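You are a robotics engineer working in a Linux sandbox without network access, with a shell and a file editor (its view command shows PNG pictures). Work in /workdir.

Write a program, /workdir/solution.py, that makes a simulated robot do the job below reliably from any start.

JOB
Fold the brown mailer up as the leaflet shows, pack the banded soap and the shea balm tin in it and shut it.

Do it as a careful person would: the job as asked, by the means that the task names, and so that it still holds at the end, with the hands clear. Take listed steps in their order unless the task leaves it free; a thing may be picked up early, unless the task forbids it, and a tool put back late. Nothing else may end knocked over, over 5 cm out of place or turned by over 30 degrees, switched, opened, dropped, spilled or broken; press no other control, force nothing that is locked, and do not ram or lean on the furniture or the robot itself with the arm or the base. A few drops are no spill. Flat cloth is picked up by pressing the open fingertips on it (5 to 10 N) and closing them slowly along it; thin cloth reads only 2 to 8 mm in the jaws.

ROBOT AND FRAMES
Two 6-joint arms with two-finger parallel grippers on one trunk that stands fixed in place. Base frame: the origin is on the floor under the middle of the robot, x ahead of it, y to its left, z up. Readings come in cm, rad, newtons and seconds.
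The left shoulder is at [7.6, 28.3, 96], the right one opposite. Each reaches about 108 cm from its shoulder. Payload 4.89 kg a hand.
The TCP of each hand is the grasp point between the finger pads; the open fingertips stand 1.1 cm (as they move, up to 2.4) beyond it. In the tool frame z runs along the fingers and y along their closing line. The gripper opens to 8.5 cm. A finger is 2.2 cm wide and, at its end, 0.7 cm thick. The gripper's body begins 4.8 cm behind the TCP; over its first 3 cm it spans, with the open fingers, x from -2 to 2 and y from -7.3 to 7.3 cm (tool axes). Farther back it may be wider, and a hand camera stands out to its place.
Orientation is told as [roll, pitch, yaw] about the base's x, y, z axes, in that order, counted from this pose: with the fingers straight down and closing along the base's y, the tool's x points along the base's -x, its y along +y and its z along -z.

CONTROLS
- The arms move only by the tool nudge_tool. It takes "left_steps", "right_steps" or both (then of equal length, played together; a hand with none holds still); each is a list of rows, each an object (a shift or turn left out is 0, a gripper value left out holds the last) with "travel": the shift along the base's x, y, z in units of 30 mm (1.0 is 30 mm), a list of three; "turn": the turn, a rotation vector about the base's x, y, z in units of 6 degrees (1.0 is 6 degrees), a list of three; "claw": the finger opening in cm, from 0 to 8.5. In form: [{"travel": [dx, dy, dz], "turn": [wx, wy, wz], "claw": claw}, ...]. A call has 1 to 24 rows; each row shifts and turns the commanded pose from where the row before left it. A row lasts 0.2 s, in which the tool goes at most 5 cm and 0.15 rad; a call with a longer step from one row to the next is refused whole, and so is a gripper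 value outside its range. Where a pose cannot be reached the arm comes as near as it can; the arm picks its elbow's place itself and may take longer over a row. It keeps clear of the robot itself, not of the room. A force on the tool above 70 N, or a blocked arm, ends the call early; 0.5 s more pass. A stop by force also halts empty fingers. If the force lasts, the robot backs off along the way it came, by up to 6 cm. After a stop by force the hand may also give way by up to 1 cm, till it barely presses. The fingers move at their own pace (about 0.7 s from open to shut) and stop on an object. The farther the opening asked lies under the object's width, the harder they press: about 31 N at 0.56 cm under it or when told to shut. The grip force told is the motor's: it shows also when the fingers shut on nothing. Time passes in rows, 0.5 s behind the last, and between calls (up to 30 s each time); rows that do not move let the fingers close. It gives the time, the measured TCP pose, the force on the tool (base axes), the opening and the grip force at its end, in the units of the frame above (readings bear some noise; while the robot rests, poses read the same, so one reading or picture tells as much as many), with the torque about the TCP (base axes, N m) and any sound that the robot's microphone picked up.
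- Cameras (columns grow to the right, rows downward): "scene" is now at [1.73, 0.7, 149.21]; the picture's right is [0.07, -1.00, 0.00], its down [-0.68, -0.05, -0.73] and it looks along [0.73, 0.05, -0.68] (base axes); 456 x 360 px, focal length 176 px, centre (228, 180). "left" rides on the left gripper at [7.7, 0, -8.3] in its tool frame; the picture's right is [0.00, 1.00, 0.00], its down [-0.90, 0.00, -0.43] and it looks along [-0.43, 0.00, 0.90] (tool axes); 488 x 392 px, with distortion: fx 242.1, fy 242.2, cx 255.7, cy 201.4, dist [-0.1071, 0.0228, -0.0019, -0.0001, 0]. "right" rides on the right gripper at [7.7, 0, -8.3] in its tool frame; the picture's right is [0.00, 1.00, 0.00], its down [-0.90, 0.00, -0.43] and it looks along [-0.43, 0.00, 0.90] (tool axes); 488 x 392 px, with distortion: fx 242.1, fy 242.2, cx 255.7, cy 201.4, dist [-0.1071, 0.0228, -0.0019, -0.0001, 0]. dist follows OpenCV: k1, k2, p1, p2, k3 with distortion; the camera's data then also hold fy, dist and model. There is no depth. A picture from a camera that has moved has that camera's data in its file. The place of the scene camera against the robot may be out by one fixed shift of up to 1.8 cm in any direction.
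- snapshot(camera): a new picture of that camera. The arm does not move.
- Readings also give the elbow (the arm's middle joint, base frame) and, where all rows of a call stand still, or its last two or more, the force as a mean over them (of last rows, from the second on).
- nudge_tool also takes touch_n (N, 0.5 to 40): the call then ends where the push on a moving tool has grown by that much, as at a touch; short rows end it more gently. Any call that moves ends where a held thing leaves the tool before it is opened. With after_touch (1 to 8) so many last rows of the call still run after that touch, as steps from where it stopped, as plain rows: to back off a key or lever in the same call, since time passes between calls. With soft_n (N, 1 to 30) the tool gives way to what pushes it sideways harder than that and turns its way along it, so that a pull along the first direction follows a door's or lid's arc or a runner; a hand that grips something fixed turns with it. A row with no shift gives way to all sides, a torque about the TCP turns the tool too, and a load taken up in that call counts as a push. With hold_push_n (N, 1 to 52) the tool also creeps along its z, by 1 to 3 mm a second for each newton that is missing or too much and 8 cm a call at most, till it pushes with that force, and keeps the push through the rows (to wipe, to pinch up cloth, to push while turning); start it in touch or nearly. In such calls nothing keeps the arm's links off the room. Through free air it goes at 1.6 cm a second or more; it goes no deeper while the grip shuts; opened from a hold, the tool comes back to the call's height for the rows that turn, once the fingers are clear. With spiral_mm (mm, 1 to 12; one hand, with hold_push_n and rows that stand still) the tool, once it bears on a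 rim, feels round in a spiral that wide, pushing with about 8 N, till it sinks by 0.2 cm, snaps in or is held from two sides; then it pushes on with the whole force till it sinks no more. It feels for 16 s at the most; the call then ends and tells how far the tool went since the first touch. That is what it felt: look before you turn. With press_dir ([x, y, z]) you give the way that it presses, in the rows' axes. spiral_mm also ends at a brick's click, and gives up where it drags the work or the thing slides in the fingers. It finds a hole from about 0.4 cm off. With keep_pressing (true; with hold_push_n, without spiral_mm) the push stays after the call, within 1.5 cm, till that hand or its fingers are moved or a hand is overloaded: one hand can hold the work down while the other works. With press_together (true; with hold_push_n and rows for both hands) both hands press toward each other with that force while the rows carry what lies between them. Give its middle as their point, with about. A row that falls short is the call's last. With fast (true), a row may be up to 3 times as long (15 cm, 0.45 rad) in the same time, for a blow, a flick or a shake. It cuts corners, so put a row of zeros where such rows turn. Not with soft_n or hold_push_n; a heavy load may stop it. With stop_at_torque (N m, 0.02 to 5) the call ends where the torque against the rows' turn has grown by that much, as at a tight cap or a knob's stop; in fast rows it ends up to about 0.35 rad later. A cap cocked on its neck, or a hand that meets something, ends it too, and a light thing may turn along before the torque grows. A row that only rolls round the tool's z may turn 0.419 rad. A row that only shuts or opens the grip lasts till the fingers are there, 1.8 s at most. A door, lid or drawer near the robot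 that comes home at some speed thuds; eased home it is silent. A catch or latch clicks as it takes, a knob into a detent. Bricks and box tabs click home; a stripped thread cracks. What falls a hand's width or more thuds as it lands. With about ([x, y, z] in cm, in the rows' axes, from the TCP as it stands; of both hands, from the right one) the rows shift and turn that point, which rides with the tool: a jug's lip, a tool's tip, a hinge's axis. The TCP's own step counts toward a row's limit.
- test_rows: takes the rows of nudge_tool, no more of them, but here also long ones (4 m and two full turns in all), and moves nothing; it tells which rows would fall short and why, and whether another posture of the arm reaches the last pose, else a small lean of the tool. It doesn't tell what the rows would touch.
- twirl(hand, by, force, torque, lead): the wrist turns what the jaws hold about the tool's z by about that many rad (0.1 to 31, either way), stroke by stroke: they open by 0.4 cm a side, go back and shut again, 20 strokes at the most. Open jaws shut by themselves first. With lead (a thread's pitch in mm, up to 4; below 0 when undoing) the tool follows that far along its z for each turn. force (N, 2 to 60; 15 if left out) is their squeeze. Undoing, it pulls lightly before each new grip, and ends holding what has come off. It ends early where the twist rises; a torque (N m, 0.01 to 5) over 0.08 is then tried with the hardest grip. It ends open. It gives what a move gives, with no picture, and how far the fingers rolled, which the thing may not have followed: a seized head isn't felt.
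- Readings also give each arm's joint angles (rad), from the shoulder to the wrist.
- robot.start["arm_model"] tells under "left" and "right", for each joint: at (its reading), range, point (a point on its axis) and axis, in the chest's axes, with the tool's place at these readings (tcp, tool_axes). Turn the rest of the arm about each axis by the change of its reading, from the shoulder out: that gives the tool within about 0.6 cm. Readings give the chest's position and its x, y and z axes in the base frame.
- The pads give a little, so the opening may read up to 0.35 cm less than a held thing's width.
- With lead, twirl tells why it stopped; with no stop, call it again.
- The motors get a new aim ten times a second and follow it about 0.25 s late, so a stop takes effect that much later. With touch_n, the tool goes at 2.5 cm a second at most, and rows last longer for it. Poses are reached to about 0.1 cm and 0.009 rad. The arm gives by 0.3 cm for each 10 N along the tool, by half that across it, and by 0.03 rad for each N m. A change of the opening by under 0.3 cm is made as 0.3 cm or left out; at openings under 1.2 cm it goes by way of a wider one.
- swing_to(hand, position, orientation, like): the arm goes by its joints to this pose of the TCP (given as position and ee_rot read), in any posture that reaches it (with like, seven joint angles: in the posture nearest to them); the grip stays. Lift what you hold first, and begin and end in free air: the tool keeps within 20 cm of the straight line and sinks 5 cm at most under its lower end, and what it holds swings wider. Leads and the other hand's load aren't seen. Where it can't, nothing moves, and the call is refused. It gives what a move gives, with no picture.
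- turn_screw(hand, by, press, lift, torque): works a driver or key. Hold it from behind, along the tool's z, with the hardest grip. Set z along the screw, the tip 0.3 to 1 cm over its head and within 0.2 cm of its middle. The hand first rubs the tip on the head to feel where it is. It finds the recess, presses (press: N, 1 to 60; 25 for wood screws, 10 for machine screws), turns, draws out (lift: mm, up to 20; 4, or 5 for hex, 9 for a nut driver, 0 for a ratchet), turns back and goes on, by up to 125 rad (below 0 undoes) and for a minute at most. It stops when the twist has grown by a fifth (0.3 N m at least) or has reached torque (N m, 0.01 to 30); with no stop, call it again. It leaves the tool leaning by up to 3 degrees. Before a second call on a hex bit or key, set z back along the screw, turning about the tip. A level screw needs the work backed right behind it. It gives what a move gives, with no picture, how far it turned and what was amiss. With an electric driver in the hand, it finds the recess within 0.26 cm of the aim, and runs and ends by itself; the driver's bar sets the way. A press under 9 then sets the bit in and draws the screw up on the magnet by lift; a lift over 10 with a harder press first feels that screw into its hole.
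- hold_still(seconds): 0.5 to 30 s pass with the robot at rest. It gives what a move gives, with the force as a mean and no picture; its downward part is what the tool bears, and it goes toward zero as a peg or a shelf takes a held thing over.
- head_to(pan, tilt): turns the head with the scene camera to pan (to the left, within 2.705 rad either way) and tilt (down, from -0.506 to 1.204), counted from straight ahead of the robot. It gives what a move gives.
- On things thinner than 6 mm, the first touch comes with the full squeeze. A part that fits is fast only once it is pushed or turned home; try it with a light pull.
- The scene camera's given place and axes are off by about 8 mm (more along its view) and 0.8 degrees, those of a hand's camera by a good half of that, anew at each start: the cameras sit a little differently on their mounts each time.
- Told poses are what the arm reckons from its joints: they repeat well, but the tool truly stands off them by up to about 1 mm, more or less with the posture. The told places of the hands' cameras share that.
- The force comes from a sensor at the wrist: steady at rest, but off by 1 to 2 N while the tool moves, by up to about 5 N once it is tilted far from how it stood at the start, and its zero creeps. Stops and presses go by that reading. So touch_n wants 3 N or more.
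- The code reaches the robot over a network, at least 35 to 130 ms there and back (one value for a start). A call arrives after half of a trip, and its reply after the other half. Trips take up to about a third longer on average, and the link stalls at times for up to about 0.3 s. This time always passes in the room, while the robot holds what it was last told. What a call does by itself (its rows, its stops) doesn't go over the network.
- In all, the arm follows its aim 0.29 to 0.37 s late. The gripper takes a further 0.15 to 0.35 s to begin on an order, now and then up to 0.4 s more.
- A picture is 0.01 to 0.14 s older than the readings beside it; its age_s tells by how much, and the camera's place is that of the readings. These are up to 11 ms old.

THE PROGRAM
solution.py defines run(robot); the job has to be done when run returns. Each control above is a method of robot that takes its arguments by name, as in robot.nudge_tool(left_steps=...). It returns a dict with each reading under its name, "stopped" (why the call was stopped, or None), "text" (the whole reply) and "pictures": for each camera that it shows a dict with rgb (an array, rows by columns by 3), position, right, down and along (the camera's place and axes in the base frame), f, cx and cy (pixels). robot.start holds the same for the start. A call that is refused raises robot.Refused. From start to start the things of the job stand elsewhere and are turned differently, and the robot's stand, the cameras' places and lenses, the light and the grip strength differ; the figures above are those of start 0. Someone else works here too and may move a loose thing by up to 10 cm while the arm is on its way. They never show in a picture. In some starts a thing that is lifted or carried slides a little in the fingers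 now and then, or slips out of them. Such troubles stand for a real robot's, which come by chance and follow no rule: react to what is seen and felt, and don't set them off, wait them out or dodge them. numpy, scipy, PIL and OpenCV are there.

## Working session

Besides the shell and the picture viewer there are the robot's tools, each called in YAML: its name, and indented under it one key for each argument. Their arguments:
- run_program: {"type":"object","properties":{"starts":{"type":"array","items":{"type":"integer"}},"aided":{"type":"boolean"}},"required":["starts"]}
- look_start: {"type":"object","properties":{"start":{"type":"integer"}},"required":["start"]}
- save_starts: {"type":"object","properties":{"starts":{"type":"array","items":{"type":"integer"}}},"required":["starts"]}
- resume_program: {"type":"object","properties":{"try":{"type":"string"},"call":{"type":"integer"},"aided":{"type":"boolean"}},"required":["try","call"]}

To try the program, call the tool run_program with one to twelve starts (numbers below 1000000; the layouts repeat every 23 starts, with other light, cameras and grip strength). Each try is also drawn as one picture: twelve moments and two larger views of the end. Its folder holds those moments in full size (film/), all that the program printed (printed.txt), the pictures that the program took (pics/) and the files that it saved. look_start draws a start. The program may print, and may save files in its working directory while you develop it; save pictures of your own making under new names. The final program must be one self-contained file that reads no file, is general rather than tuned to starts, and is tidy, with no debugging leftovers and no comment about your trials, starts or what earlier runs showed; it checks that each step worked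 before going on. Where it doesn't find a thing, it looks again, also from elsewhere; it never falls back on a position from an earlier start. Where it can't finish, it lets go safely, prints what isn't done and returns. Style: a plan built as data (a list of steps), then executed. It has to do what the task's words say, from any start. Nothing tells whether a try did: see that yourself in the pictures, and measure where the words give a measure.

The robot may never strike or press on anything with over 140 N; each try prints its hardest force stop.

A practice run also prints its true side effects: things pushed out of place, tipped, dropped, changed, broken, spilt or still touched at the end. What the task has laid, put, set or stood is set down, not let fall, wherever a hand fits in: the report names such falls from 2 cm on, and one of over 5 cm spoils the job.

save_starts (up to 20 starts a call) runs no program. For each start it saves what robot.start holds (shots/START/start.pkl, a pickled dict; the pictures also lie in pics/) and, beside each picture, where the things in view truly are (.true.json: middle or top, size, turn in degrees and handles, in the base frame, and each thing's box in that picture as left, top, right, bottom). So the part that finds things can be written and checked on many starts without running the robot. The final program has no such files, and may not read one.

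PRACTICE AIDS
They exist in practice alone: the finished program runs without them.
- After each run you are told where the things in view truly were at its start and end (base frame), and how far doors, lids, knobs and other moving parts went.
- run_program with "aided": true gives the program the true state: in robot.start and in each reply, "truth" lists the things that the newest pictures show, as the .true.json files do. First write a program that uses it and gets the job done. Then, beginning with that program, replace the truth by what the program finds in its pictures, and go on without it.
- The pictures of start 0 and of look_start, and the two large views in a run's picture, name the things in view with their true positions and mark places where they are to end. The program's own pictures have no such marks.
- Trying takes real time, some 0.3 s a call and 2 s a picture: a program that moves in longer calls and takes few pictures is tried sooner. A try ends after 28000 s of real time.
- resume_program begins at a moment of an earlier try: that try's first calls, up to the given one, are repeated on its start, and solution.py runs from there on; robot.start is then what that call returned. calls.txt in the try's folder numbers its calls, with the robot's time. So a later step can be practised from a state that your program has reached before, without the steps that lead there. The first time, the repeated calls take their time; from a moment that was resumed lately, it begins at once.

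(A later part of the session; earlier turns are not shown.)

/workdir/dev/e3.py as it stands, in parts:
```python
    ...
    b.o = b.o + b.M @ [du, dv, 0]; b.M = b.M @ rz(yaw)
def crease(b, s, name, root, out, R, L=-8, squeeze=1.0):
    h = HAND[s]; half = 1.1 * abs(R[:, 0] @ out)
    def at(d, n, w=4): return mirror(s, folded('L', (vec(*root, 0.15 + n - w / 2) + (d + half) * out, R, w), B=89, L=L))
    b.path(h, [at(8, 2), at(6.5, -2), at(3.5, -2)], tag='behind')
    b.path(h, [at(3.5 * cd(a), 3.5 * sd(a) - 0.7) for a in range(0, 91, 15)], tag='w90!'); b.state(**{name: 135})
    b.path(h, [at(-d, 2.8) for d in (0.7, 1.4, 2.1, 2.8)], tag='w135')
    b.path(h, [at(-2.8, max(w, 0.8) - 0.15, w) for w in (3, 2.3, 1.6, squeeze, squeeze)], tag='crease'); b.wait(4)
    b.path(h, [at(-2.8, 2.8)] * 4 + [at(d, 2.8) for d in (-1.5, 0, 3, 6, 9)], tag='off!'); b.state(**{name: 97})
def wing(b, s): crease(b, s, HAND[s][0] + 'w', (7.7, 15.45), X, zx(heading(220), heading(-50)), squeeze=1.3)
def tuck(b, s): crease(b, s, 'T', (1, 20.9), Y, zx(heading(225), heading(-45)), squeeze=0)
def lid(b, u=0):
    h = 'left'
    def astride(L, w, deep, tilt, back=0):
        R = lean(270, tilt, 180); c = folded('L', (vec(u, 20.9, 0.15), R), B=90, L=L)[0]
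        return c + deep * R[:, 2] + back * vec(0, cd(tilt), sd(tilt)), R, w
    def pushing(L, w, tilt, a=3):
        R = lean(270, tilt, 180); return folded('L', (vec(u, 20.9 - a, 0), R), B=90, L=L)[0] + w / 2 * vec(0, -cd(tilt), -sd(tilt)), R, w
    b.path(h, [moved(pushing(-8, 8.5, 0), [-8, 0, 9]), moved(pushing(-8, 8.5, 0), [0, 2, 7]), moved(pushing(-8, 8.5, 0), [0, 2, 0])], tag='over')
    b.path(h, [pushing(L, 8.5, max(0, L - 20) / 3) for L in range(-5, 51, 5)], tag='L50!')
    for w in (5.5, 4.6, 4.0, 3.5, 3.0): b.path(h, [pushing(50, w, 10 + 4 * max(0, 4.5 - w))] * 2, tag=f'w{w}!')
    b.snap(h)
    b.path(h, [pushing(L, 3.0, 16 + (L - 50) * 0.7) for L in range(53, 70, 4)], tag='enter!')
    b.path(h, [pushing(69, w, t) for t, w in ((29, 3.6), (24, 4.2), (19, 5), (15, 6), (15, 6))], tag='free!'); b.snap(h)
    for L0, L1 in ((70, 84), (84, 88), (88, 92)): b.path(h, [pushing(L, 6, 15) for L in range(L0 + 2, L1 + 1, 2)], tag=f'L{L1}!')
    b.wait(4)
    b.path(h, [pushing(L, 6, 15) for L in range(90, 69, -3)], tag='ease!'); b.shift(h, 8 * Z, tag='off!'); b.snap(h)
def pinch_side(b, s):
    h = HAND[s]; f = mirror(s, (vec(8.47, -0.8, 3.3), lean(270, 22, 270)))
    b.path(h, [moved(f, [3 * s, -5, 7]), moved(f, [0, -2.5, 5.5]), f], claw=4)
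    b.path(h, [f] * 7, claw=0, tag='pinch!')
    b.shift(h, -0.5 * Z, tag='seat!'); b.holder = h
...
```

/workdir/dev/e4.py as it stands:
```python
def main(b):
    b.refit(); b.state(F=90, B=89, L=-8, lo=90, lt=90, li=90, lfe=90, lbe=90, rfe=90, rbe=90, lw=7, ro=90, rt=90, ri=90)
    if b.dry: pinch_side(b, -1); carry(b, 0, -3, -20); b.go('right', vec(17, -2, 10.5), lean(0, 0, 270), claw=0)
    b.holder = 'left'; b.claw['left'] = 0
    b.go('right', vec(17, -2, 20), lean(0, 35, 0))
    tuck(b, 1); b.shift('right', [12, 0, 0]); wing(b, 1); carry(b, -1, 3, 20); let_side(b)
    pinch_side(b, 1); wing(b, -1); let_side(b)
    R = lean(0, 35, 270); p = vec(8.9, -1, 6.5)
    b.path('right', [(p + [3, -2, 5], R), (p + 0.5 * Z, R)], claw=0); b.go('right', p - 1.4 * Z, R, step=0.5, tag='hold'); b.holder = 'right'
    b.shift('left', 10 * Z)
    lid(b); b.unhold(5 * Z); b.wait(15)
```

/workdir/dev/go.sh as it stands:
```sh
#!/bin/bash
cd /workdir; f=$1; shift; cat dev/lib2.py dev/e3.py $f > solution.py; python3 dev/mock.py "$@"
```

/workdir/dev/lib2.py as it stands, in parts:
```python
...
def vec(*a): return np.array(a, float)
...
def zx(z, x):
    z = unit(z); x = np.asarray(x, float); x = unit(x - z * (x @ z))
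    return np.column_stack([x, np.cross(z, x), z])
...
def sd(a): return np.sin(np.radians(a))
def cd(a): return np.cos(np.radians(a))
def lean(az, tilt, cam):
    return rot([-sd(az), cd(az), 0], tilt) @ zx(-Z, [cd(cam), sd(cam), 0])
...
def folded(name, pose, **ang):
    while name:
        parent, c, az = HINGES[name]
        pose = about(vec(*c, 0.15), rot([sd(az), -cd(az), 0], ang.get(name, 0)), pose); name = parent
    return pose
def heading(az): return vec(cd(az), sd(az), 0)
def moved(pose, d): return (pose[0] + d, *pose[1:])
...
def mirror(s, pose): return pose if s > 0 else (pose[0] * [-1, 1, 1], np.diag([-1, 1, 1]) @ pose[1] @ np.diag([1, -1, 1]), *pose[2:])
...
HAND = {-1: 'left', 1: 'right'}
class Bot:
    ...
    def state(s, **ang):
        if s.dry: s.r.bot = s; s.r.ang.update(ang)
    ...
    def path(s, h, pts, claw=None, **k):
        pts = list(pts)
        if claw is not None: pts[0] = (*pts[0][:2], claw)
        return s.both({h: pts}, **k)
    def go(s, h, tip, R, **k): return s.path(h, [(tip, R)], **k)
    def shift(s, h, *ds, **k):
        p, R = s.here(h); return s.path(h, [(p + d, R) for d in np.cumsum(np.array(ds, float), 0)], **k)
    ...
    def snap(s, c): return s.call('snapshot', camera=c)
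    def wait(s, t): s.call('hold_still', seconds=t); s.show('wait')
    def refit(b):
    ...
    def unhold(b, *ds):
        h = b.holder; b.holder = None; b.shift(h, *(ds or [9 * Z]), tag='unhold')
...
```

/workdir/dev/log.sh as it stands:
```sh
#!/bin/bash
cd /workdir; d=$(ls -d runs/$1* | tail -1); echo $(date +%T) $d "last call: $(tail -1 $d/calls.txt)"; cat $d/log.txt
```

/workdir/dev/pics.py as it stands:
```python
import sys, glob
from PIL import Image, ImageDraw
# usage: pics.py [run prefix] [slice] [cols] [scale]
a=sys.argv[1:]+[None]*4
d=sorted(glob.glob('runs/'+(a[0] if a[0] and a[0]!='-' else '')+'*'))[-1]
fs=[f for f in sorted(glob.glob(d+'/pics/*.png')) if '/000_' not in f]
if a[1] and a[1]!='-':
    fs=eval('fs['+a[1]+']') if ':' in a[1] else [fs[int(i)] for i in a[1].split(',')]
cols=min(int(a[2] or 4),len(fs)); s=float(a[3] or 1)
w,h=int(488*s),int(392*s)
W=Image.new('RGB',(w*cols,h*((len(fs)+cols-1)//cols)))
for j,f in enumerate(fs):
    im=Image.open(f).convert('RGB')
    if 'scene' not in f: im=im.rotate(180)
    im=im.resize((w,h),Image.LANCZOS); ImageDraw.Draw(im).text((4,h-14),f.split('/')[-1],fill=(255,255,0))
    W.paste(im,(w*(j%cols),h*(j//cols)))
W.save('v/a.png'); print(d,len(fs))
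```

resume_program:
  try: "038_start8"
  call: 109
  aided: true

```text
start 8: the program ran to its end; ended at 360 s after 53 calls; force stops 0; side effects: none; picture: runs/039_start8/film.png
truly, at the start (base frame, cm): brown mailer middle [74.2, 25.9, 74.1], turned -27.0 degrees; banded soap middle [93.9, -1.0, 75.0], turned -136.0 degrees; brown mailer inside top [74.4, 26.2, 74.3], turned -27.0 degrees; shea balm tin middle [102.0, 15.3, 74.9], turned -10.0 degrees; brown mailer left back ear middle [68.2, 37.8, 74.1], turned to 0.0 degrees (shut 90.0, open 0.0); brown mailer left inner wall middle [58.0, 34.0, 74.1], turned to -0.0 degrees (shut 90.0, open 0.0); gift tray middle [53.0, 56.6, 75.4], turned -45.0 degrees; brown mailer left lid wing middle [72.6, 44.6, 74.1], turned to 0.0 degrees (shut 90.0, open 0.0); brown mailer left wall top middle [60.8, 32.6, 74.1], turned to -0.0 degrees (shut 90.0, open 0.0); brown mailer left outer wall middle [63.7, 31.2, 74.1], turned to -0.0 degrees (shut 90.0, open 0.0); brown mailer back wall middle [77.8, 33.1, 74.1], turned to -0.0 degrees (shut 90.0, open 0.0); brown mailer left front ear middle [61.1, 23.6, 74.1], turned to -0.0 degrees (shut 90.0, open 0.0); brown mailer lid middle [81.4, 40.1, 74.1], turned to -0.0 degrees (shut 90.0, open 0.0); brown mailer tuck flap middle [84.8, 46.8, 74.1], turned to -0.0 degrees (shut 90.0, open 0.0); brown mailer front wall middle [70.6, 18.7, 74.1], turned to 0.0 degrees (shut 90.0, open 0.0); brown mailer right lid wing middle [90.2, 35.7, 74.1], turned to 0.0 degrees (shut 90.0, open 0.0)
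truly, at the end (base frame, cm): brown mailer middle [73.4, 26.0, 74.2], turned -81.0 degrees; banded soap middle [93.9, -1.0, 75.0], turned -136.0 degrees; brown mailer inside top [73.8, 26.1, 74.3], turned -81.0 degrees; shea balm tin middle [102.0, 15.3, 74.9], turned -10.0 degrees; brown mailer tuck flap middle [69.3, 25.3, 88.0], turned to -25.4 degrees (shut 90.0, open 0.0); brown mailer right lid wing middle [76.7, 16.9, 83.8], turned to -31.5 degrees (shut 90.0, open 0.0); brown mailer right wall top middle [74.8, 17.6, 80.0], turned to 88.7 degrees (shut 90.0, open 0.0); brown mailer right outer wall middle [74.8, 17.3, 77.1], turned to 89.5 degrees (shut 90.0, open 0.0); brown mailer right inner wall middle [74.7, 18.0, 77.1], turned to 90.6 degrees (shut 90.0, open 0.0); brown mailer lid middle [74.5, 26.2, 82.9], turned to 55.0 degrees (shut 90.0, open 0.0); brown mailer front wall middle [68.3, 25.2, 77.0], turned to 89.8 degrees (shut 90.0, open 0.0); brown mailer left lid wing middle [73.1, 35.9, 83.1], turned to -6.1 degrees (shut 90.0, open 0.0); brown mailer back wall middle [78.5, 26.8, 77.1], turned to 89.3 degrees (shut 90.0, open 0.0); brown mailer left wall top middle [72.0, 34.4, 79.9], turned to 95.0 degrees (shut 90.0, open 0.0); brown mailer left inner wall middle [72.1, 34.0, 77.1], turned to 84.3 degrees (shut 90.0, open 0.0); brown mailer left outer wall middle [72.0, 34.7, 77.1], turned to 89.5 degrees (shut 90.0, open 0.0)
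truly, parts that move: brown mailer left back ear turns from 90 (shut) to 0 (open) degrees: 0 at the start, 0 to 89.8 on the way, 89.4 at the end; brown mailer left inner wall turns from 90 (shut) to 0 (open) degrees: -0 at the start, -0 to 86.2 on the way, 84.3 at the end; brown mailer left lid wing turns from 90 (shut) to 0 (open) degrees: 0 at the start, -25.4 to 14 on the way, -6.1 at the end; brown mailer left wall top turns from 90 (shut) to 0 (open) degrees: -0 at the start, -0 to 95 on the way, 95 at the end; brown mailer left outer wall turns from 90 (shut) to 0 (open) degrees: -0 at the start, -0 to 90.3 on the way, 89.5 at the end; brown mailer back wall turns from 90 (shut) to 0 (open) degrees: -0 at the start, -0 to 91.2 on the way, 89.3 at the end; brown mailer left front ear turns from 90 (shut) to 0 (open) degrees: -0 at the start, -0 to 89.8 on the way, 89.4 at the end; brown mailer lid turns from 90 (shut) to 0 (open) degrees: -0 at the start, -8.1 to 90.9 on the way, 55 at the end
```

```bash
cd /workdir && dev/log.sh
```

```text
10:45:22 runs/039_start8 last call: 162 359.5 s hold_still
#2 246s behind: r(1.03 11.38 19.47) F(-2.1 -0.2 -0.5) w4.0 H9 F=90 B=89 L=-8 T=-1 lo=90 lt=94 li=86 ri=90 lfe=90 lbe=90 lw=7 
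#3 248s w90!: r(1.03 6.09 17.69) F(-0.6 -1.5 15.6) w4.07 H8 B=91 L=10 T=-0 rt=90 
#4 250s w135: r(1.09 5.72 14.21) F(0.0 0.9 4.6) w4.0 H7 L=41 T=-83 
#5 252s crease: r(1.04 5.80 14.07) F(0.3 0.4 2.9) H8 L=32 T=-95 
#6 257s wait: l(-8.48 -0.66 3.24) F(-1.8 0.6 7.9) w0.97 r(1.04 5.80 14.07) F(0.1 0.1 2.8) 
#7 259s off!: r(1.03 7.55 25.62) F(-1.3 0.1 -0.1) w4.0 H8 L=20 T=-47 
#9 263s behind: r(11.95 9.92 9.82) F(-1.7 -0.4 0.6) w4.0 H12 rbe=90 
#10 265s w90!: r(8.43 5.12 10.58) F(-0.0 1.2 0.9) w3.96 H8 L=29 ro=90 rw=5 
#11 267s w135: r(5.66 5.15 10.60) F(0.2 1.6 1.6) w4.0 H8 rw=2 
#12 268s crease: r(5.61 5.42 10.52) F(-1.4 -0.8 -0.1) w1.29 H9 L=21 
#13 273s wait: l(-8.41 -0.70 3.23) F(-0.6 -0.7 8.1) w0.97 r(5.61 5.42 10.54) F(-1.1 -1.0 0.1) w1.29 
#14 275s off!: r(17.44 5.09 10.59) F(-2.0 -0.5 0.3) w3.96 H9 L=19 
#15 278s carry!: l(-8.66 -0.59 3.22) F(0.5 -0.8 7.9) w0.97 MOVED(-0.9 3.0 0.1 y20 t0) rfe=89 
#16 278s !: l(-8.50 -0.75 3.28) F(0.6 1.4 1.2) w0.97 
#17 280s grip: l(-8.51 -0.84 3.33) F(-0.1 0.1 0.0) w4.05 lt=93 
#18 282s gone: l(-15.52 -6.40 10.80) F(-0.3 0.4 0.3) w4.05 
#20 287s pinch!: r(8.56 -0.82 3.23) F(-1.3 0.1 0.7) w0.97 ri=91 
#21 288s seat!: r(8.56 -0.81 3.23) F(-1.1 -0.5 6.9) w0.97 
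#22 292s behind: l(-11.92 9.92 9.78) F(-1.2 1.2 1.5) w4.05 H7 
#23 294s w90!: l(-8.44 5.23 10.59) F(-2.3 2.4 1.8) w4.05 H7 lw=14 
#24 295s w135: l(-5.59 5.26 10.60) F(-3.4 3.3 2.1) w4.05 H7 MOVED(0.1 -0.2 0.1 y1 t0) L=27 lw=8 
#25 297s crease: l(-5.53 5.43 10.49) F(-1.0 0.6 1.4) w1.29 H7 MOVED(-0.0 -0.2 0.1 y1 t0) L=20 
#26 302s wait: l(-5.53 5.43 10.50) F(-1.3 0.7 1.4) w1.29 r(8.52 -0.80 3.22) F(-0.9 -0.5 7.3) w0.97 MOVED(-0.0 -0.2 0.1 y1 t0) 
#27 305s off!: l(-17.29 5.17 10.50) F(-0.8 0.6 0.8) w3.96 H7 MOVED(-0.0 -0.2 0.1 y1 t0) 
#28 306s !: r(8.52 -0.81 3.23) F(-1.3 0.0 2.2) w0.97 MOVED(-0.0 -0.2 0.2 y1 t0) 
#29 307s grip: r(8.52 -0.87 3.36) F(-1.5 -0.2 0.6) w4.05 MOVED(0.1 -0.2 0.1 y1 t0) rt=89 
#30 309s gone: r(15.59 -6.35 10.86) F(-1.1 0.8 0.1) w4.05 MOVED(0.1 -0.2 0.1 y1 t0) 
#32 312s hold: r(9.02 -0.97 5.84) F(-0.2 -4.1 12.4) MOVED(-0.0 -0.2 0.1 y1 t0) 
#34 317s over: l(0.00 4.00 12.89) F(-1.2 0.3 2.2) w8.51 H12 MOVED(-0.0 -0.2 0.2 y1 t0) L=26 T=-68 
#35 320s L50!: l(-0.00 -4.30 10.46) F(-1.9 -3.0 12.3) w8.51 H11 L=51 T=2 rw=-45 
#36 321s w5.5!: l(-0.06 -2.72 10.56) F(-2.0 -0.5 9.0) w5.59 H10 MOVED(-0.0 0.2 0.1 y-0 t0) B=87 L=50 T=-18 rw=-48 
#37 323s w4.6!: l(-0.03 -2.33 10.53) F(-0.8 -0.1 8.4) w4.65 H10 MOVED(-0.0 0.2 0.1 y-0 t0) T=-24 lw=5 rw=-51 
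#38 325s w4.0!: l(-0.02 -2.01 10.50) F(-0.1 0.0 6.8) w4.07 H10 MOVED(-0.0 0.2 0.1 y-0 t0) T=-26 
#39 326s w3.5!: l(-0.03 -1.80 10.49) F(-0.7 0.3 6.7) w3.52 H10 MOVED(-0.0 0.2 0.1 y-0 t0) rw=-52 
#40 327s w3.0!: l(-0.03 -1.59 10.47) F(-0.4 -1.2 5.8) w3.04 H10 MOVED(-0.0 0.2 0.1 y-0 t0) B=88 T=-27 lw=3 rw=-53 
#42 329s enter!: l(-0.03 -2.59 8.10) F(-0.3 -0.1 4.3) w3.08 H11 MOVED(-0.0 0.2 0.1 y-0 t0) L=69 lw=-8 rw=-73 
#43 331s free!: l(0.01 -4.17 7.92) F(-1.1 1.7 2.7) w6.07 H11 T=-25 lw=-10 
#45 333s L84!: l(0.00 -4.70 6.20) F(-1.0 -0.9 4.4) w6.07 H10 L=83 T=-27 lt=95 li=85 rw=-71 
#46 334s L88!: l(-0.02 -4.73 5.73) F(-0.6 -1.1 4.1) w6.07 H10 L=87 T=-30 rw=-70 
#47 335s L92!: l(-0.02 -4.78 5.30) F(-0.2 -0.6 3.0) w6.07 H11 L=90 T=-33 rw=-66 
#48 339s wait: l(-0.03 -4.77 5.24) F(-0.9 -1.9 3.5) w6.07 r(9.07 -0.87 5.76) F(0.4 1.0 10.3) 
#49 342s ease!: l(-0.05 -4.37 7.47) F(-0.4 -1.5 -0.4) w6.05 H10 T=-48 lw=-25 rw=-64 
#50 343s off!: l(0.02 -4.33 15.45) F(0.2 0.3 0.3) w6.05 H0 MOVED(-2.9 0.4 0.2 y-5 t0) L=55 T=-25 lw=-6 rw=-31 
#52 344s unhold: r(8.99 -0.99 10.08) F(-0.6 -0.4 -0.7) MOVED(-2.9 0.4 0.2 y-5 t0) 
#53 360s wait: l(0.02 -4.33 15.45) F(0.1 0.5 0.1) w6.05 r(8.98 -1.00 10.09) F(-0.5 -0.5 0.0) MOVED(-2.9 0.4 0.2 y-5 t0) 
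end MOVED(-2.9 0.4 0.2 y-5 t0) F=90 B=89 L=55 T=-25 lt=95 ro=90 rt=89 ri=91 rfe=89 rbe=89 lw=-6 rw=-32  real 155 s
```

```bash
cd /workdir && python3 - <<'E'
s=open('dev/e3.py').read()
a=s.index("def tuck(b, s)"); z=s.index("def lid(")
new='''def tuck(b, s, L=-8):
    h = HAND[s]; R = zx(heading(215), heading(-55))
    at = lambda L, T, back=0, w=0: mirror(s, folded('T', (vec(4.5, 23.7, 0.15) - back * R[:, 2], R, w), B=89, L=L, T=T))
    b.path(h, [at(L, 0, 9, 7), at(L, 0, 0, 7)], tag='over')
    b.path(h, [at(L, 0)] * 6, tag='pinch')
    b.path(h, [at(L + (-40 - L) * t, 147 * t) for t in np.linspace(0, 1, 16)], tag='crease!'); b.state(L=-40, T=147); b.path(h, [at(-40, 147)], tag='chk'); b.wait(4)
    b.path(h, [at(-8 - 32 * t, 80 + 67 * t) for t in np.linspace(1, 0, 6)], tag='back!'); b.state(L=-8, T=80)
    b.path(h, [at(-8, 80, 0, 3)] * 4 + [at(-8, 80, 9, 3)], tag='off')
'''
s=s[:a]+new+s[z:]
s=s.replace("def crease(b, s, name, root, out, R, L=-8,","def crease(b, s, name, root, out, R, L=-12,").replace("pushing(-8, 8.5, 0)","pushing(-12, 8.5, 0)")
open('dev/e3.py','w').write(s)
E
sed -i "s/b.shift('right', \[12, 0, 0\])/b.shift('right', [6, 0, 0])/" dev/e4.py; dev/go.sh dev/e4.py 8
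```

```text
   #10 chk (1 rows) touches: r.link/rw@0
dry 8 done 59 calls 95 s
```

```bash
cd /workdir && sed -i "s/R = zx(heading(215), heading(-55))/R = zx(heading(208), heading(-62))/" dev/e3.py; dev/go.sh dev/e4.py 8
```

```text
   #10 chk (1 rows) touches: r.link/rw@0 r.palm/rw@0
dry 8 done 59 calls 95 s
```

```bash
cd /workdir && sed -i "s/R = zx(heading(208), heading(-62))/R = zx(heading(222), heading(-48))/; s/vec(4.5, 23.7, 0.15)/vec(3, 23.7, 0.15)/" dev/e3.py; dev/go.sh dev/e4.py 8
```

```text
   #10 chk (1 rows) touches: r.link/B@0 r.link/L@0 r.link/ro@0 r.link/rt@0 r.link/ri@0 r.link/rbe@0 r.link/rw@0
dry 8 done 59 calls 95 s
```

```bash
cd /workdir && sed -i "s/R = zx(heading(222), heading(-48))/R = zx(heading(220), heading(-50))/; s/vec(3, 23.7, 0.15)/vec(3.5, 23.7, 0.15)/; s/(-40 - L) \* t, 147 \* t/(-60 - L) * t, 145 * t/; s/L=-40, T=147/L=-60, T=145/; s/at(-40, 147)/at(-60, 145)/; s/at(-8 - 32 \* t, 80 + 67 \* t)/at(-0 - 60 * t, 80 + 65 * t)/; s/at(-8, 80, /at(-12, 80, /g" dev/e3.py; dev/go.sh dev/e4.py 8
```

```text
   #10 chk (1 rows) touches: r.link/ro@0 r.link/rt@0 r.link/rw@0
dry 8 done 59 calls 96 s
```

```bash
cd /workdir && sed -i "s/h = HAND\[s\]; R = zx(heading(220), heading(-50))/h = HAND[s]; R = zx(heading(218), heading(-52))/; s/vec(3.5, 23.7, 0.15)/vec(4.8, 23.7, 0.15)/; s/at(-0 - 60 \* t, 80 + 65 \* t) for t in np.linspace(1, 0, 6)\]/at(5 - 65 * t, 80 + 65 * t) for t in np.linspace(1, 0, 6)] + [at(-12, 80)]/" dev/e3.py; dev/go.sh dev/e4.py 8
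```

```text
   #10 chk (1 rows) touches: r.link/rw@0
dry 8 done 59 calls 96 s
```

resume_program:
  try: "038_start8"
  call: 109
  aided: true

```text
start 8: the program ran to its end; ended at 364 s after 55 calls; force stops 0; side effects: soap mailer flap is still touched; picture: runs/040_start8/film.png
truly, at the start (base frame, cm): brown mailer middle [74.2, 25.9, 74.1], turned -27.0 degrees; banded soap middle [93.9, -1.0, 75.0], turned -136.0 degrees; brown mailer inside top [74.4, 26.2, 74.3], turned -27.0 degrees; shea balm tin middle [102.0, 15.3, 74.9], turned -10.0 degrees; brown mailer left back ear middle [68.2, 37.8, 74.1], turned to 0.0 degrees (shut 90.0, open 0.0); brown mailer left inner wall middle [58.0, 34.0, 74.1], turned to -0.0 degrees (shut 90.0, open 0.0); gift tray middle [53.0, 56.6, 75.4], turned -45.0 degrees; brown mailer left lid wing middle [72.6, 44.6, 74.1], turned to 0.0 degrees (shut 90.0, open 0.0); brown mailer left wall top middle [60.8, 32.6, 74.1], turned to -0.0 degrees (shut 90.0, open 0.0); brown mailer left outer wall middle [63.7, 31.2, 74.1], turned to -0.0 degrees (shut 90.0, open 0.0); brown mailer back wall middle [77.8, 33.1, 74.1], turned to -0.0 degrees (shut 90.0, open 0.0); brown mailer left front ear middle [61.1, 23.6, 74.1], turned to -0.0 degrees (shut 90.0, open 0.0); brown mailer lid middle [81.4, 40.1, 74.1], turned to -0.0 degrees (shut 90.0, open 0.0); brown mailer tuck flap middle [84.8, 46.8, 74.1], turned to -0.0 degrees (shut 90.0, open 0.0); brown mailer front wall middle [70.6, 18.7, 74.1], turned to 0.0 degrees (shut 90.0, open 0.0); brown mailer right lid wing middle [90.2, 35.7, 74.1], turned to 0.0 degrees (shut 90.0, open 0.0)
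truly, at the end (base frame, cm): brown mailer middle [64.9, 20.7, 75.5], turned -56.0 degrees; banded soap middle [93.9, -1.0, 75.0], turned -136.0 degrees; brown mailer inside top [65.2, 21.0, 75.6], turned -56.0 degrees; shea balm tin middle [102.0, 15.3, 74.9], turned -10.0 degrees; brown mailer tuck flap middle [68.6, 21.9, 91.4], turned to 68.9 degrees (shut 90.0, open 0.0); brown mailer right lid wing middle [75.9, 15.5, 84.8], turned to -5.0 degrees (shut 90.0, open 0.0); brown mailer lid middle [70.2, 23.5, 85.5], turned to 7.7 degrees (shut 90.0, open 0.0); brown mailer right wall top middle [70.6, 13.9, 80.7], turned to 88.9 degrees (shut 90.0, open 0.0); brown mailer right outer wall middle [70.3, 13.5, 77.8], turned to 89.5 degrees (shut 90.0, open 0.0); brown mailer left lid wing middle [64.3, 28.6, 86.0], turned to 93.7 degrees (shut 90.0, open 0.0); brown mailer right inner wall middle [69.9, 14.1, 77.9], turned to 90.4 degrees (shut 90.0, open 0.0); brown mailer right front ear middle [67.7, 12.1, 78.1], turned to 89.4 degrees (shut 90.0, open 0.0); brown mailer left wall top middle [61.1, 27.9, 81.8], turned to 91.7 degrees (shut 90.0, open 0.0); brown mailer back wall middle [69.5, 23.7, 77.6], turned to 90.4 degrees (shut 90.0, open 0.0); brown mailer front wall middle [61.2, 17.9, 79.2], turned to 89.9 degrees (shut 90.0, open 0.0); brown mailer left inner wall middle [60.8, 27.5, 79.0], turned to 87.6 degrees (shut 90.0, open 0.0)
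truly, parts that move: brown mailer left back ear turns from 90 (shut) to 0 (open) degrees: 0 at the start, 0 to 89.9 on the way, 89.4 at the end; brown mailer left inner wall turns from 90 (shut) to 0 (open) degrees: -0 at the start, -0 to 87.6 on the way, 87.6 at the end; brown mailer left lid wing turns from 90 (shut) to 0 (open) degrees: 0 at the start, 0 to 161 on the way, 93.7 at the end; brown mailer left wall top turns from 90 (shut) to 0 (open) degrees: -0 at the start, -0 to 94.8 on the way, 91.7 at the end; brown mailer left outer wall turns from 90 (shut) to 0 (open) degrees: -0 at the start, -0 to 90.4 on the way, 89.5 at the end; brown mailer back wall turns from 90 (shut) to 0 (open) degrees: -0 at the start, -0 to 91.3 on the way, 90.4 at the end; brown mailer left front ear turns from 90 (shut) to 0 (open) degrees: -0 at the start, -0 to 90 on the way, 89.4 at the end; brown mailer lid turns from 90 (shut) to 0 (open) degrees: -0 at the start, -56.2 to 37.9 on the way, 7.7 at the end
```

```bash
cd /workdir && dev/log.sh
```

```text
10:49:42 runs/040_start8 last call: 164 363.9 s hold_still
#2 246s over: r(4.77 7.26 18.61) F(-1.7 -0.4 -0.1) w7.04 H8 F=90 B=89 L=-8 T=-1 lo=90 lt=94 li=86 rt=90 lfe=90 lbe=90 lw=7 
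#3 247s pinch: r(4.75 7.23 18.59) F(-3.1 -0.9 -0.6) w0.28 H8 T=-0 
#4 251s crease!: r(4.81 11.13 11.45) F(-3.5 0.4 5.6) w0.28 H8 B=87 L=-55 T=143 rw=-5 
#5 252s chk: r(4.81 11.12 11.42) F(-2.4 -1.1 4.6) w0.28 H7 
#6 257s wait: l(-8.44 -0.68 3.24) F(0.5 3.4 7.9) w0.97 r(4.80 11.16 11.34) F(-2.6 -1.6 3.7) w0.28 L=-56 rw=-6 
#7 259s back!: r(4.73 4.92 16.77) F(-2.7 -0.8 0.2) w0.28 H8 B=91 L=-15 T=81 rw=-1 
#8 262s off: r(11.79 -0.18 18.92) F(-3.3 -0.4 -0.2) w2.99 H9 
#10 266s behind: r(11.81 10.23 9.44) F(-1.1 -0.2 0.4) w4.0 H9 ro=90 
#11 268s w90!: r(8.54 5.53 10.66) F(5.0 1.5 0.7) w4.07 H9 MOVED(-0.1 -0.1 0.4 y-0 t1) L=4 ri=90 rw=44 
#12 270s w135: r(5.91 5.56 10.70) F(11.2 -0.3 0.2) w4.39 H8 MOVED(-0.3 0.2 0.5 y2 t3) rw=75 
#13 272s crease: r(5.77 5.86 10.67) F(8.3 -0.9 1.5) w2.99 H8 MOVED(-0.2 0.4 0.5 y2 t2) L=-6 rw=83 
#14 276s wait: l(-8.83 -0.72 3.22) F(-10.0 0.2 5.7) w0.99 r(5.76 5.88 10.64) F(7.9 -0.6 1.1) w2.99 MOVED(-0.2 0.4 0.5 y2 t2) 
#15 279s off!: r(17.35 5.53 10.63) F(-2.0 -0.4 0.1) w4.0 H8 rw=47 
#16 282s carry!: l(-8.73 -0.60 3.23) F(-1.0 -1.0 7.4) w0.97 MOVED(-1.0 3.0 0.2 y20 t0) 
#17 282s !: l(-8.44 -0.84 3.23) F(-0.4 0.4 1.0) w0.97 
#18 284s grip: l(-8.46 -0.81 3.38) F(-0.6 0.4 0.6) w4.05 lt=92 li=87 
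#19 286s gone: l(-15.47 -6.34 10.84) F(0.2 0.3 0.0) w4.05 
#21 292s pinch!: r(8.42 -0.79 3.25) F(-1.4 -0.1 0.8) w0.97 
#22 293s seat!: r(8.41 -0.78 3.24) F(-0.9 -1.0 6.7) w0.97 
#23 296s behind: l(-11.84 10.16 9.45) F(-0.4 0.8 1.2) w4.05 H7 
#24 298s w90!: l(-8.56 5.53 10.60) F(-7.6 1.4 2.4) w4.07 H7 MOVED(0.0 -0.0 0.4 y-0 t2) L=3 ro=90 lw=65 
#25 300s w135: l(-5.52 5.41 10.54) F(-2.4 0.5 1.8) w4.05 H7 L=-11 ri=91 lw=138 
#26 301s crease: l(-5.55 5.76 10.49) F(-2.8 0.8 1.5) w1.24 H7 L=-14 lw=161 
#27 306s wait: l(-5.55 5.76 10.48) F(-2.4 0.9 1.5) w1.24 r(8.45 -0.72 3.27) F(0.3 0.0 7.1) w0.97 
#28 308s off!: l(-17.37 5.49 10.57) F(-0.9 1.0 1.3) w4.05 H7 lw=94 
#29 309s !: r(8.44 -0.85 3.25) F(-0.8 0.1 3.9) w0.97 
#30 311s grip: r(8.44 -0.92 3.38) F(-1.0 0.8 0.7) w4.05 L=-13 ro=90 
#31 312s gone: r(15.44 -6.38 10.82) F(-1.8 0.7 1.1) w4.05 
#33 316s hold: r(8.81 -0.98 5.93) F(-0.3 -4.1 15.8) 
#35 320s over: l(-0.01 4.48 12.71) F(-0.1 -0.5 0.2) w8.51 H15 
#36 323s L50!: l(-0.06 -4.07 10.26) F(-1.6 5.6 9.2) w8.56 H11 MOVED(-0.3 -2.7 0.1 y17 t0) L=26 rw=20 
#37 325s w5.5!: l(-0.21 -2.25 10.63) F(-5.7 11.5 8.7) w6.12 H13 MOVED(-0.1 -3.7 0.1 y20 t0) L=12 T=95 rw=36 
#38 327s w4.6!: l(-0.25 -1.96 10.59) F(-5.7 8.4 7.8) w6.0 H13 MOVED(-0.1 -3.8 0.2 y20 t0) L=10 T=97 
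#39 328s w4.0!: l(-0.25 -1.88 10.46) F(-5.4 2.3 6.0) w6.0 H12 MOVED(-0.1 -3.7 0.2 y20 t0) 
#40 329s w3.5!: l(-0.17 -1.67 10.39) F(-4.8 1.8 6.0) w6.05 H12 MOVED(-0.1 -3.7 0.2 y19 t1) 
#41 330s w3.0!: l(-0.17 -1.52 10.29) F(-4.4 1.3 4.2) w6.05 H12 MOVED(-0.1 -3.6 0.2 y19 t0) L=11 
#43 331s enter!: l(0.29 -2.50 9.00) F(4.1 -0.8 20.9) w5.96 H11 MOVED(-0.2 -3.6 0.1 y19 t0) L=30 T=99 rw=6 
#44 334s free!: l(0.05 -3.49 8.90) F(0.8 15.4 16.0) w6.92 H12 MOVED(-0.2 -3.7 0.1 y19 t0) L=28 T=93 rw=2 
#46 336s L84!: l(0.24 -3.94 8.24) F(0.6 6.2 36.0) w7.25 H11 MOVED(-0.2 -3.7 0.1 y19 t0) L=34 T=90 rw=-20 
#47 337s L88!: l(0.25 -3.98 7.87) F(2.8 6.6 38.4) w7.36 H11 MOVED(-0.2 -3.7 0.1 y19 t0) L=36 rw=-26 
#48 338s L92!: l(0.23 -3.97 7.43) F(1.7 6.2 39.9) w7.43 H11 MOVED(-0.2 -3.7 0.1 y19 t0) L=38 T=94 rw=-31 
#49 342s wait: l(0.20 -3.97 7.42) F(0.7 6.3 39.5) w7.36 r(8.87 -1.10 5.80) F(0.5 -5.6 11.1) MOVED(-0.2 -3.7 0.1 y19 t0) T=95 
#50 345s ease!: l(-0.10 -3.63 8.42) F(-4.5 12.9 15.3) w6.51 H10 MOVED(-0.1 -4.3 0.1 y21 t0) L=26 T=107 rw=-5 
  (left the tool)
#52 347s off!: l(0.04 -4.34 15.49) F(-0.2 -0.6 -1.0) w6.0 H1 MOVED(0.0 -9.1 1.6 y20 t10) L=8 T=69 
#54 348s unhold: r(8.92 -1.02 10.06) F(-0.9 -0.4 -0.1) MOVED(0.1 -9.1 1.6 y20 t10) 
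#55 364s wait: l(0.04 -4.34 15.48) F(-0.6 -0.2 -1.0) w6.0 r(8.91 -1.04 10.11) F(-0.7 -0.4 -0.3) MOVED(0.1 -9.1 1.5 y20 t10) 
end MOVED(0.1 -9.1 1.5 y20 t10) F=90 B=90 L=8 T=69 lo=90 lt=92 li=88 ro=90 rt=89 lbe=89 lw=94 rw=-5  real 155 s
```

```bash
cd /workdir
python3 - <<'E'
s=open('dev/e3.py').read()
a=s.index("def lid("); z=s.index("def pinch_side")
new='''def lid(b, u=0, L0=-25):
    h = 'left'
    def pushing(L, w, tilt, a=3.3):
        R = lean(270, tilt, 180); return folded('L', (vec(u, 20.9 - a, 0), R), B=90, L=L)[0] + w / 2 * vec(0, -cd(tilt), -sd(tilt)), R, w
    corner = lambda L, T: pushing(L, 6.6 * cd(T / 2) + 0.25, L + T / 2 - 90)
    b.path(h, [moved(pushing(L0, 8.5, 0), [0, -2, 9]), moved(pushing(L0, 8.5, 0), [0, 3, 7]), moved(pushing(L0, 8.5, -15), [0, 2.5, 0])], tag='over')
    b.path(h, [pushing(L, 8.5, -15) for L in range(L0, 51, 5)], tag='L50!')
    for T0, T1 in ((50, 80), (80, 100), (100, 115)): b.path(h, [corner(50, T) for T in range(T0 + 5, T1 + 1, 5)], tag=f'T{T1}!')
    b.snap(h)
    b.path(h, [corner(L, 115) for L in range(53, 69, 3)], tag='enter!'); b.snap(h)
    b.path(h, [pushing(68, w, t) for t, w in ((31, 4.3), (26, 4.8), (21, 5.4), (15, 6), (15, 6))], tag='free!'); b.snap(h)
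    for L0, L1 in ((70, 84), (84, 88), (88, 92)): b.path(h, [pushing(L, 6, 10) for L in range(L0 + 2, L1 + 1, 2)], tag=f'L{L1}!')
    b.wait(4)
    b.path(h, [pushing(L, 6, 5) for L in range(90, 69, -3)], tag='ease!'); b.shift(h, 8 * Z, tag='off!'); b.snap(h)
'''
open('dev/e3.py','w').write(s[:a]+new+s[z:])
E
cat > dev/e4.py <<'E'
def main(b):
    b.refit(); b.state(F=90, B=89, L=-25, T=68, lo=90, lt=90, li=90, lfe=90, lbe=90, rfe=90, rbe=90, lw=97, rw=97, ro=90, rt=90, ri=90)
    R = lean(0, 35, 270); p = vec(8.9, -1, 6.5)
    b.path('right', [(p + [3, -2, 5], R), (p + 0.5 * Z, R)], claw=0); b.go('right', p - 1.4 * Z, R, step=0.5, tag='hold'); b.holder = 'right'
    lid(b); b.unhold(5 * Z); b.wait(15)
E
dev/go.sh dev/e4.py 8
```

```text
dry 8 done 21 calls 29 s
```

resume_program:
  try: "038_start8"
  call: 137
  aided: true

```text
start 8: the program ran to its end; ended at 357 s after 21 calls; force stops 0; side effects: none; picture: runs/041_start8/film.png
truly, at the start (base frame, cm): brown mailer middle [74.2, 25.9, 74.1], turned -27.0 degrees; banded soap middle [93.9, -1.0, 75.0], turned -136.0 degrees; brown mailer inside top [74.4, 26.2, 74.3], turned -27.0 degrees; shea balm tin middle [102.0, 15.3, 74.9], turned -10.0 degrees; brown mailer left back ear middle [68.2, 37.8, 74.1], turned to 0.0 degrees (shut 90.0, open 0.0); brown mailer left inner wall middle [58.0, 34.0, 74.1], turned to -0.0 degrees (shut 90.0, open 0.0); gift tray middle [53.0, 56.6, 75.4], turned -45.0 degrees; brown mailer left lid wing middle [72.6, 44.6, 74.1], turned to 0.0 degrees (shut 90.0, open 0.0); brown mailer left wall top middle [60.8, 32.6, 74.1], turned to -0.0 degrees (shut 90.0, open 0.0); brown mailer left outer wall middle [63.7, 31.2, 74.1], turned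 to -0.0 degrees (shut 90.0, open 0.0); brown mailer back wall middle [77.8, 33.1, 74.1], turned to -0.0 degrees (shut 90.0, open 0.0); brown mailer left front ear middle [61.1, 23.6, 74.1], turned to -0.0 degrees (shut 90.0, open 0.0); brown mailer lid middle [81.4, 40.1, 74.1], turned to -0.0 degrees (shut 90.0, open 0.0); brown mailer tuck flap middle [84.8, 46.8, 74.1], turned to -0.0 degrees (shut 90.0, open 0.0); brown mailer front wall middle [70.6, 18.7, 74.1], turned to 0.0 degrees (shut 90.0, open 0.0); brown mailer right lid wing middle [90.2, 35.7, 74.1], turned to 0.0 degrees (shut 90.0, open 0.0)
truly, at the end (base frame, cm): brown mailer middle [73.4, 23.2, 74.1], turned -75.0 degrees; banded soap middle [93.9, -1.0, 75.0], turned -136.0 degrees; shea balm tin middle [102.0, 15.3, 74.9], turned -10.0 degrees; brown mailer right wall top middle [75.7, 15.0, 80.0], turned to 88.9 degrees (shut 90.0, open 0.0); brown mailer right lid wing middle [75.5, 16.0, 77.8], turned to 96.5 degrees (shut 90.0, open 0.0); brown mailer right outer wall middle [75.8, 14.7, 77.1], turned to 89.5 degrees (shut 90.0, open 0.0); brown mailer right inner wall middle [75.6, 15.4, 77.1], turned to 90.4 degrees (shut 90.0, open 0.0); brown mailer right front ear middle [72.9, 14.2, 76.9], turned to 89.4 degrees (shut 90.0, open 0.0); brown mailer lid middle [73.5, 23.2, 79.9], turned to 89.5 degrees (shut 90.0, open 0.0); brown mailer tuck flap middle [68.7, 21.9, 77.3], turned to 90.0 degrees (shut 90.0, open 0.0); brown mailer front wall middle [68.4, 21.8, 77.0], turned to 89.3 degrees (shut 90.0, open 0.0); brown mailer back wall middle [78.3, 24.6, 77.1], turned to 91.0 degrees (shut 90.0, open 0.0); brown mailer left wall top middle [71.2, 31.4, 79.9], turned to 92.6 degrees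 (shut 90.0, open 0.0); brown mailer left lid wing middle [71.5, 30.4, 77.8], turned to 98.3 degrees (shut 90.0, open 0.0); brown mailer left inner wall middle [71.3, 31.1, 77.1], turned to 86.7 degrees (shut 90.0, open 0.0); brown mailer left outer wall middle [71.1, 31.8, 77.1], turned to 89.5 degrees (shut 90.0, open 0.0)
truly, parts that move: brown mailer left back ear turns from 90 (shut) to 0 (open) degrees: 0 at the start, 0 to 89.9 on the way, 89.4 at the end; brown mailer left inner wall turns from 90 (shut) to 0 (open) degrees: -0 at the start, -0 to 86.7 on the way, 86.7 at the end; brown mailer left lid wing turns from 90 (shut) to 0 (open) degrees: 0 at the start, 0 to 168.9 on the way, 98.3 at the end; brown mailer left wall top turns from 90 (shut) to 0 (open) degrees: -0 at the start, -0 to 94.6 on the way, 92.6 at the end; brown mailer left outer wall turns from 90 (shut) to 0 (open) degrees: -0 at the start, -0 to 90.4 on the way, 89.5 at the end; brown mailer back wall turns from 90 (shut) to 0 (open) degrees: -0 at the start, -0 to 91.3 on the way, 91 at the end; brown mailer left front ear turns from 90 (shut) to 0 (open) degrees: -0 at the start, -0 to 89.9 on the way, 89.4 at the end; brown mailer lid turns from 90 (shut) to 0 (open) degrees: -0 at the start, -62.4 to 89.5 on the way, 89.5 at the end
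```

```bash
cd /workdir && dev/log.sh; python3 dev/pics.py - - 4 0.8
```

```text
10:53:34 runs/041_start8 last call: 158 356.6 s hold_still
#2 311s hold: r(8.93 -0.94 5.90) F(-0.1 -2.9 14.7) F=90 B=90 L=-27 T=68 lo=90 lt=93 li=87 ro=90 rt=89 ri=90 lw=98 rw=96 
#3 314s over: l(0.01 6.50 13.12) F(-0.2 -1.0 0.0) w8.51 H14 lbe=89 
#4 318s L50!: l(0.02 -3.89 11.53) F(-0.7 0.6 1.2) w8.51 H14 B=91 L=46 lfe=89 
#5 321s T80!: l(-0.00 -2.45 10.44) F(0.4 2.3 1.7) w5.29 H14 MOVED(-0.1 -0.3 0.1 y2 t0) L=45 T=88 
#6 322s T100!: l(-0.01 -2.06 10.14) F(-0.1 -1.5 2.4) w4.53 H13 MOVED(-0.1 -0.3 0.1 y2 t0) L=46 T=104 
#7 323s T115!: l(-0.02 -1.74 9.91) F(-0.3 -2.8 3.9) w3.75 H13 MOVED(-0.1 -0.3 0.1 y2 t0) L=47 T=116 
#9 325s enter!: l(-0.04 -2.53 7.61) F(-0.6 -1.5 2.9) w3.73 H14 MOVED(-0.1 -0.2 0.1 y1 t0) B=90 L=66 
#11 327s free!: l(0.02 -3.76 7.98) F(-1.0 2.9 1.2) w6.12 H13 MOVED(-0.1 -0.2 0.1 y2 t0) B=91 L=63 T=105 
#13 329s L84!: l(0.06 -4.41 6.41) F(-0.5 -1.0 2.9) w6.07 H14 MOVED(-0.1 -0.2 0.1 y2 t0) L=80 T=98 rfe=89 
#14 330s L88!: l(0.07 -4.45 5.99) F(-0.7 -0.8 3.0) w6.07 H14 MOVED(-0.1 -0.2 0.1 y2 t0) L=84 T=95 
#15 331s L92!: l(0.03 -4.46 5.43) F(-0.0 -0.8 2.4) w6.07 H14 MOVED(-0.1 -0.2 0.1 y2 t0) L=89 T=90 
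#16 336s wait: l(0.04 -4.45 5.43) F(-0.1 -0.8 2.1) w6.07 r(8.94 -0.83 5.84) F(-1.0 0.0 13.7) MOVED(-0.1 -0.2 0.1 y2 t0) 
#17 339s ease!: l(0.00 -4.07 7.88) F(-0.2 -0.5 -0.2) w6.05 H14 MOVED(-0.1 -0.2 0.2 y2 t0) 
#18 340s off!: l(-0.02 -4.07 15.96) F(-0.6 -0.2 -0.6) w6.07 H13 MOVED(-0.1 -0.2 0.2 y2 t0) 
#20 341s unhold: r(8.90 -0.96 10.09) F(-0.8 -0.1 0.3) MOVED(-0.1 -0.2 0.1 y1 t0) 
#21 357s wait: l(-0.02 -4.05 15.89) F(-0.3 -0.1 0.0) w6.05 r(8.90 -0.95 10.09) F(-0.8 -0.1 0.1) MOVED(-0.1 -0.2 0.1 y1 t0) 
end MOVED(-0.1 -0.2 0.1 y1 t0) F=89 B=91 L=90 T=90 lo=90 lt=93 li=87 ro=90 rt=89 ri=90 lw=98 rw=96  real 67 s
runs/041_start8 4
```

View /workdir/v/a.png

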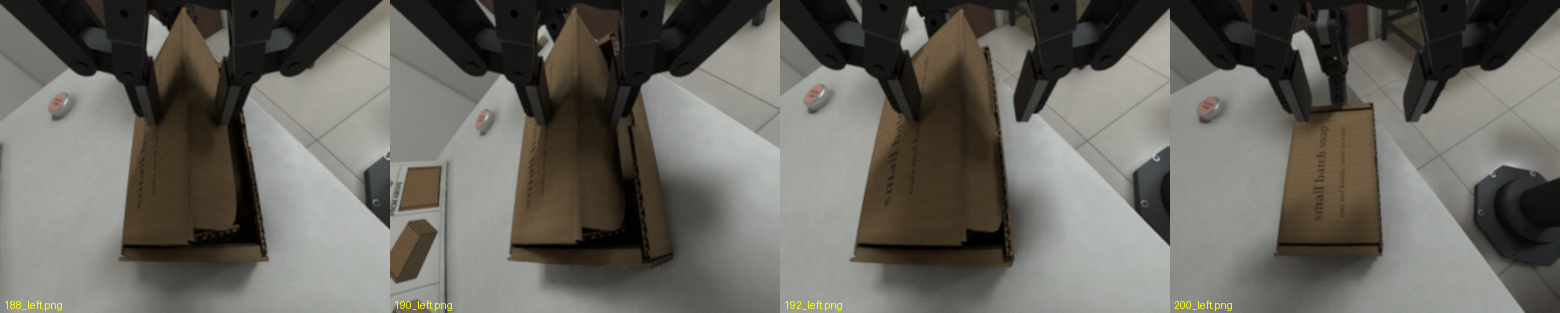

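View /workdir/runs/041_start8/film.png

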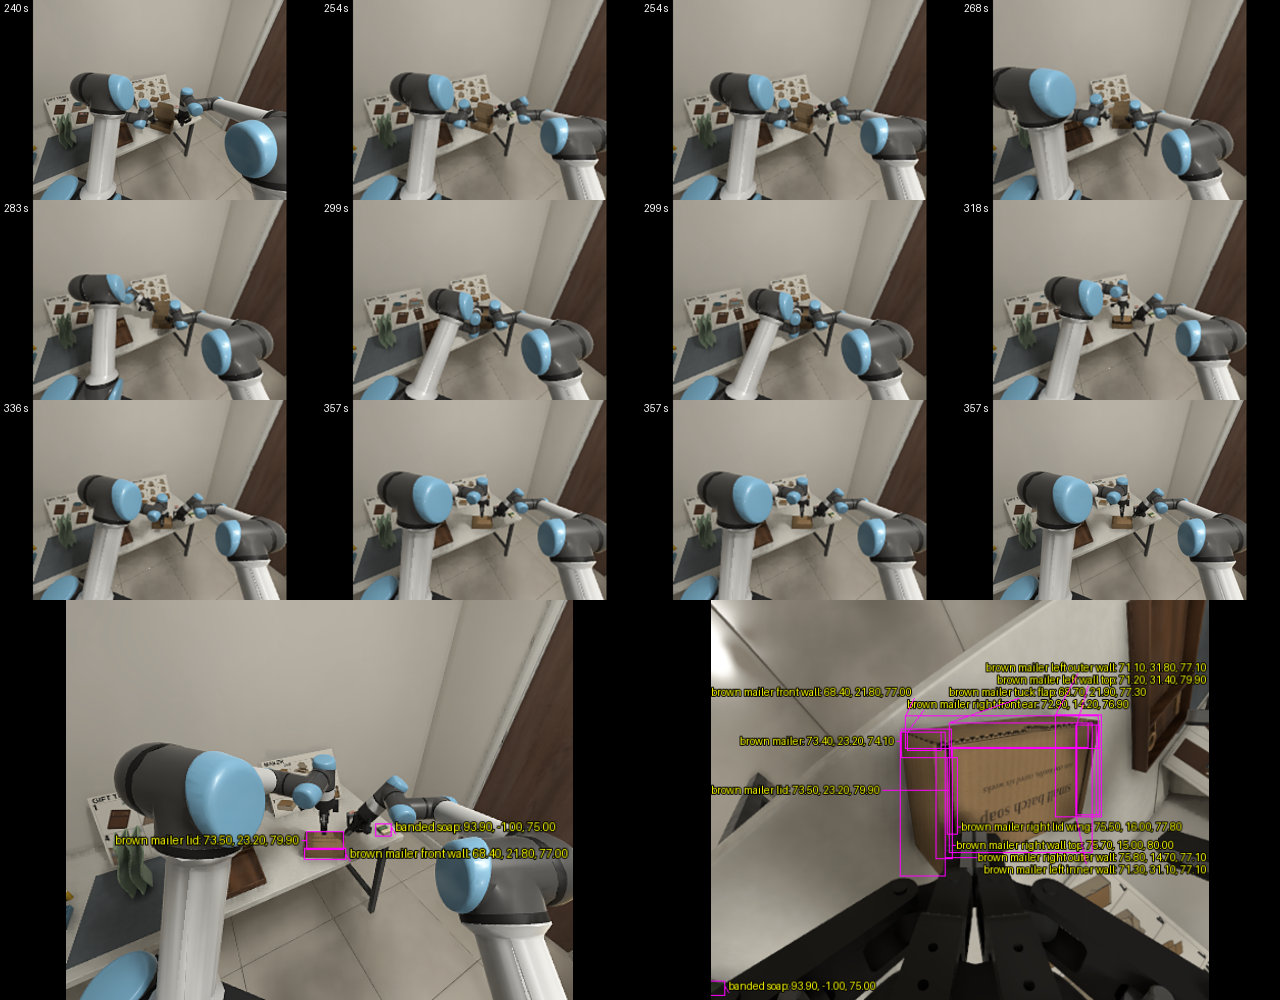

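```bash
cd /workdir
cp dev/e3.py dev/e3_041.py
```

```text
(no output)
```

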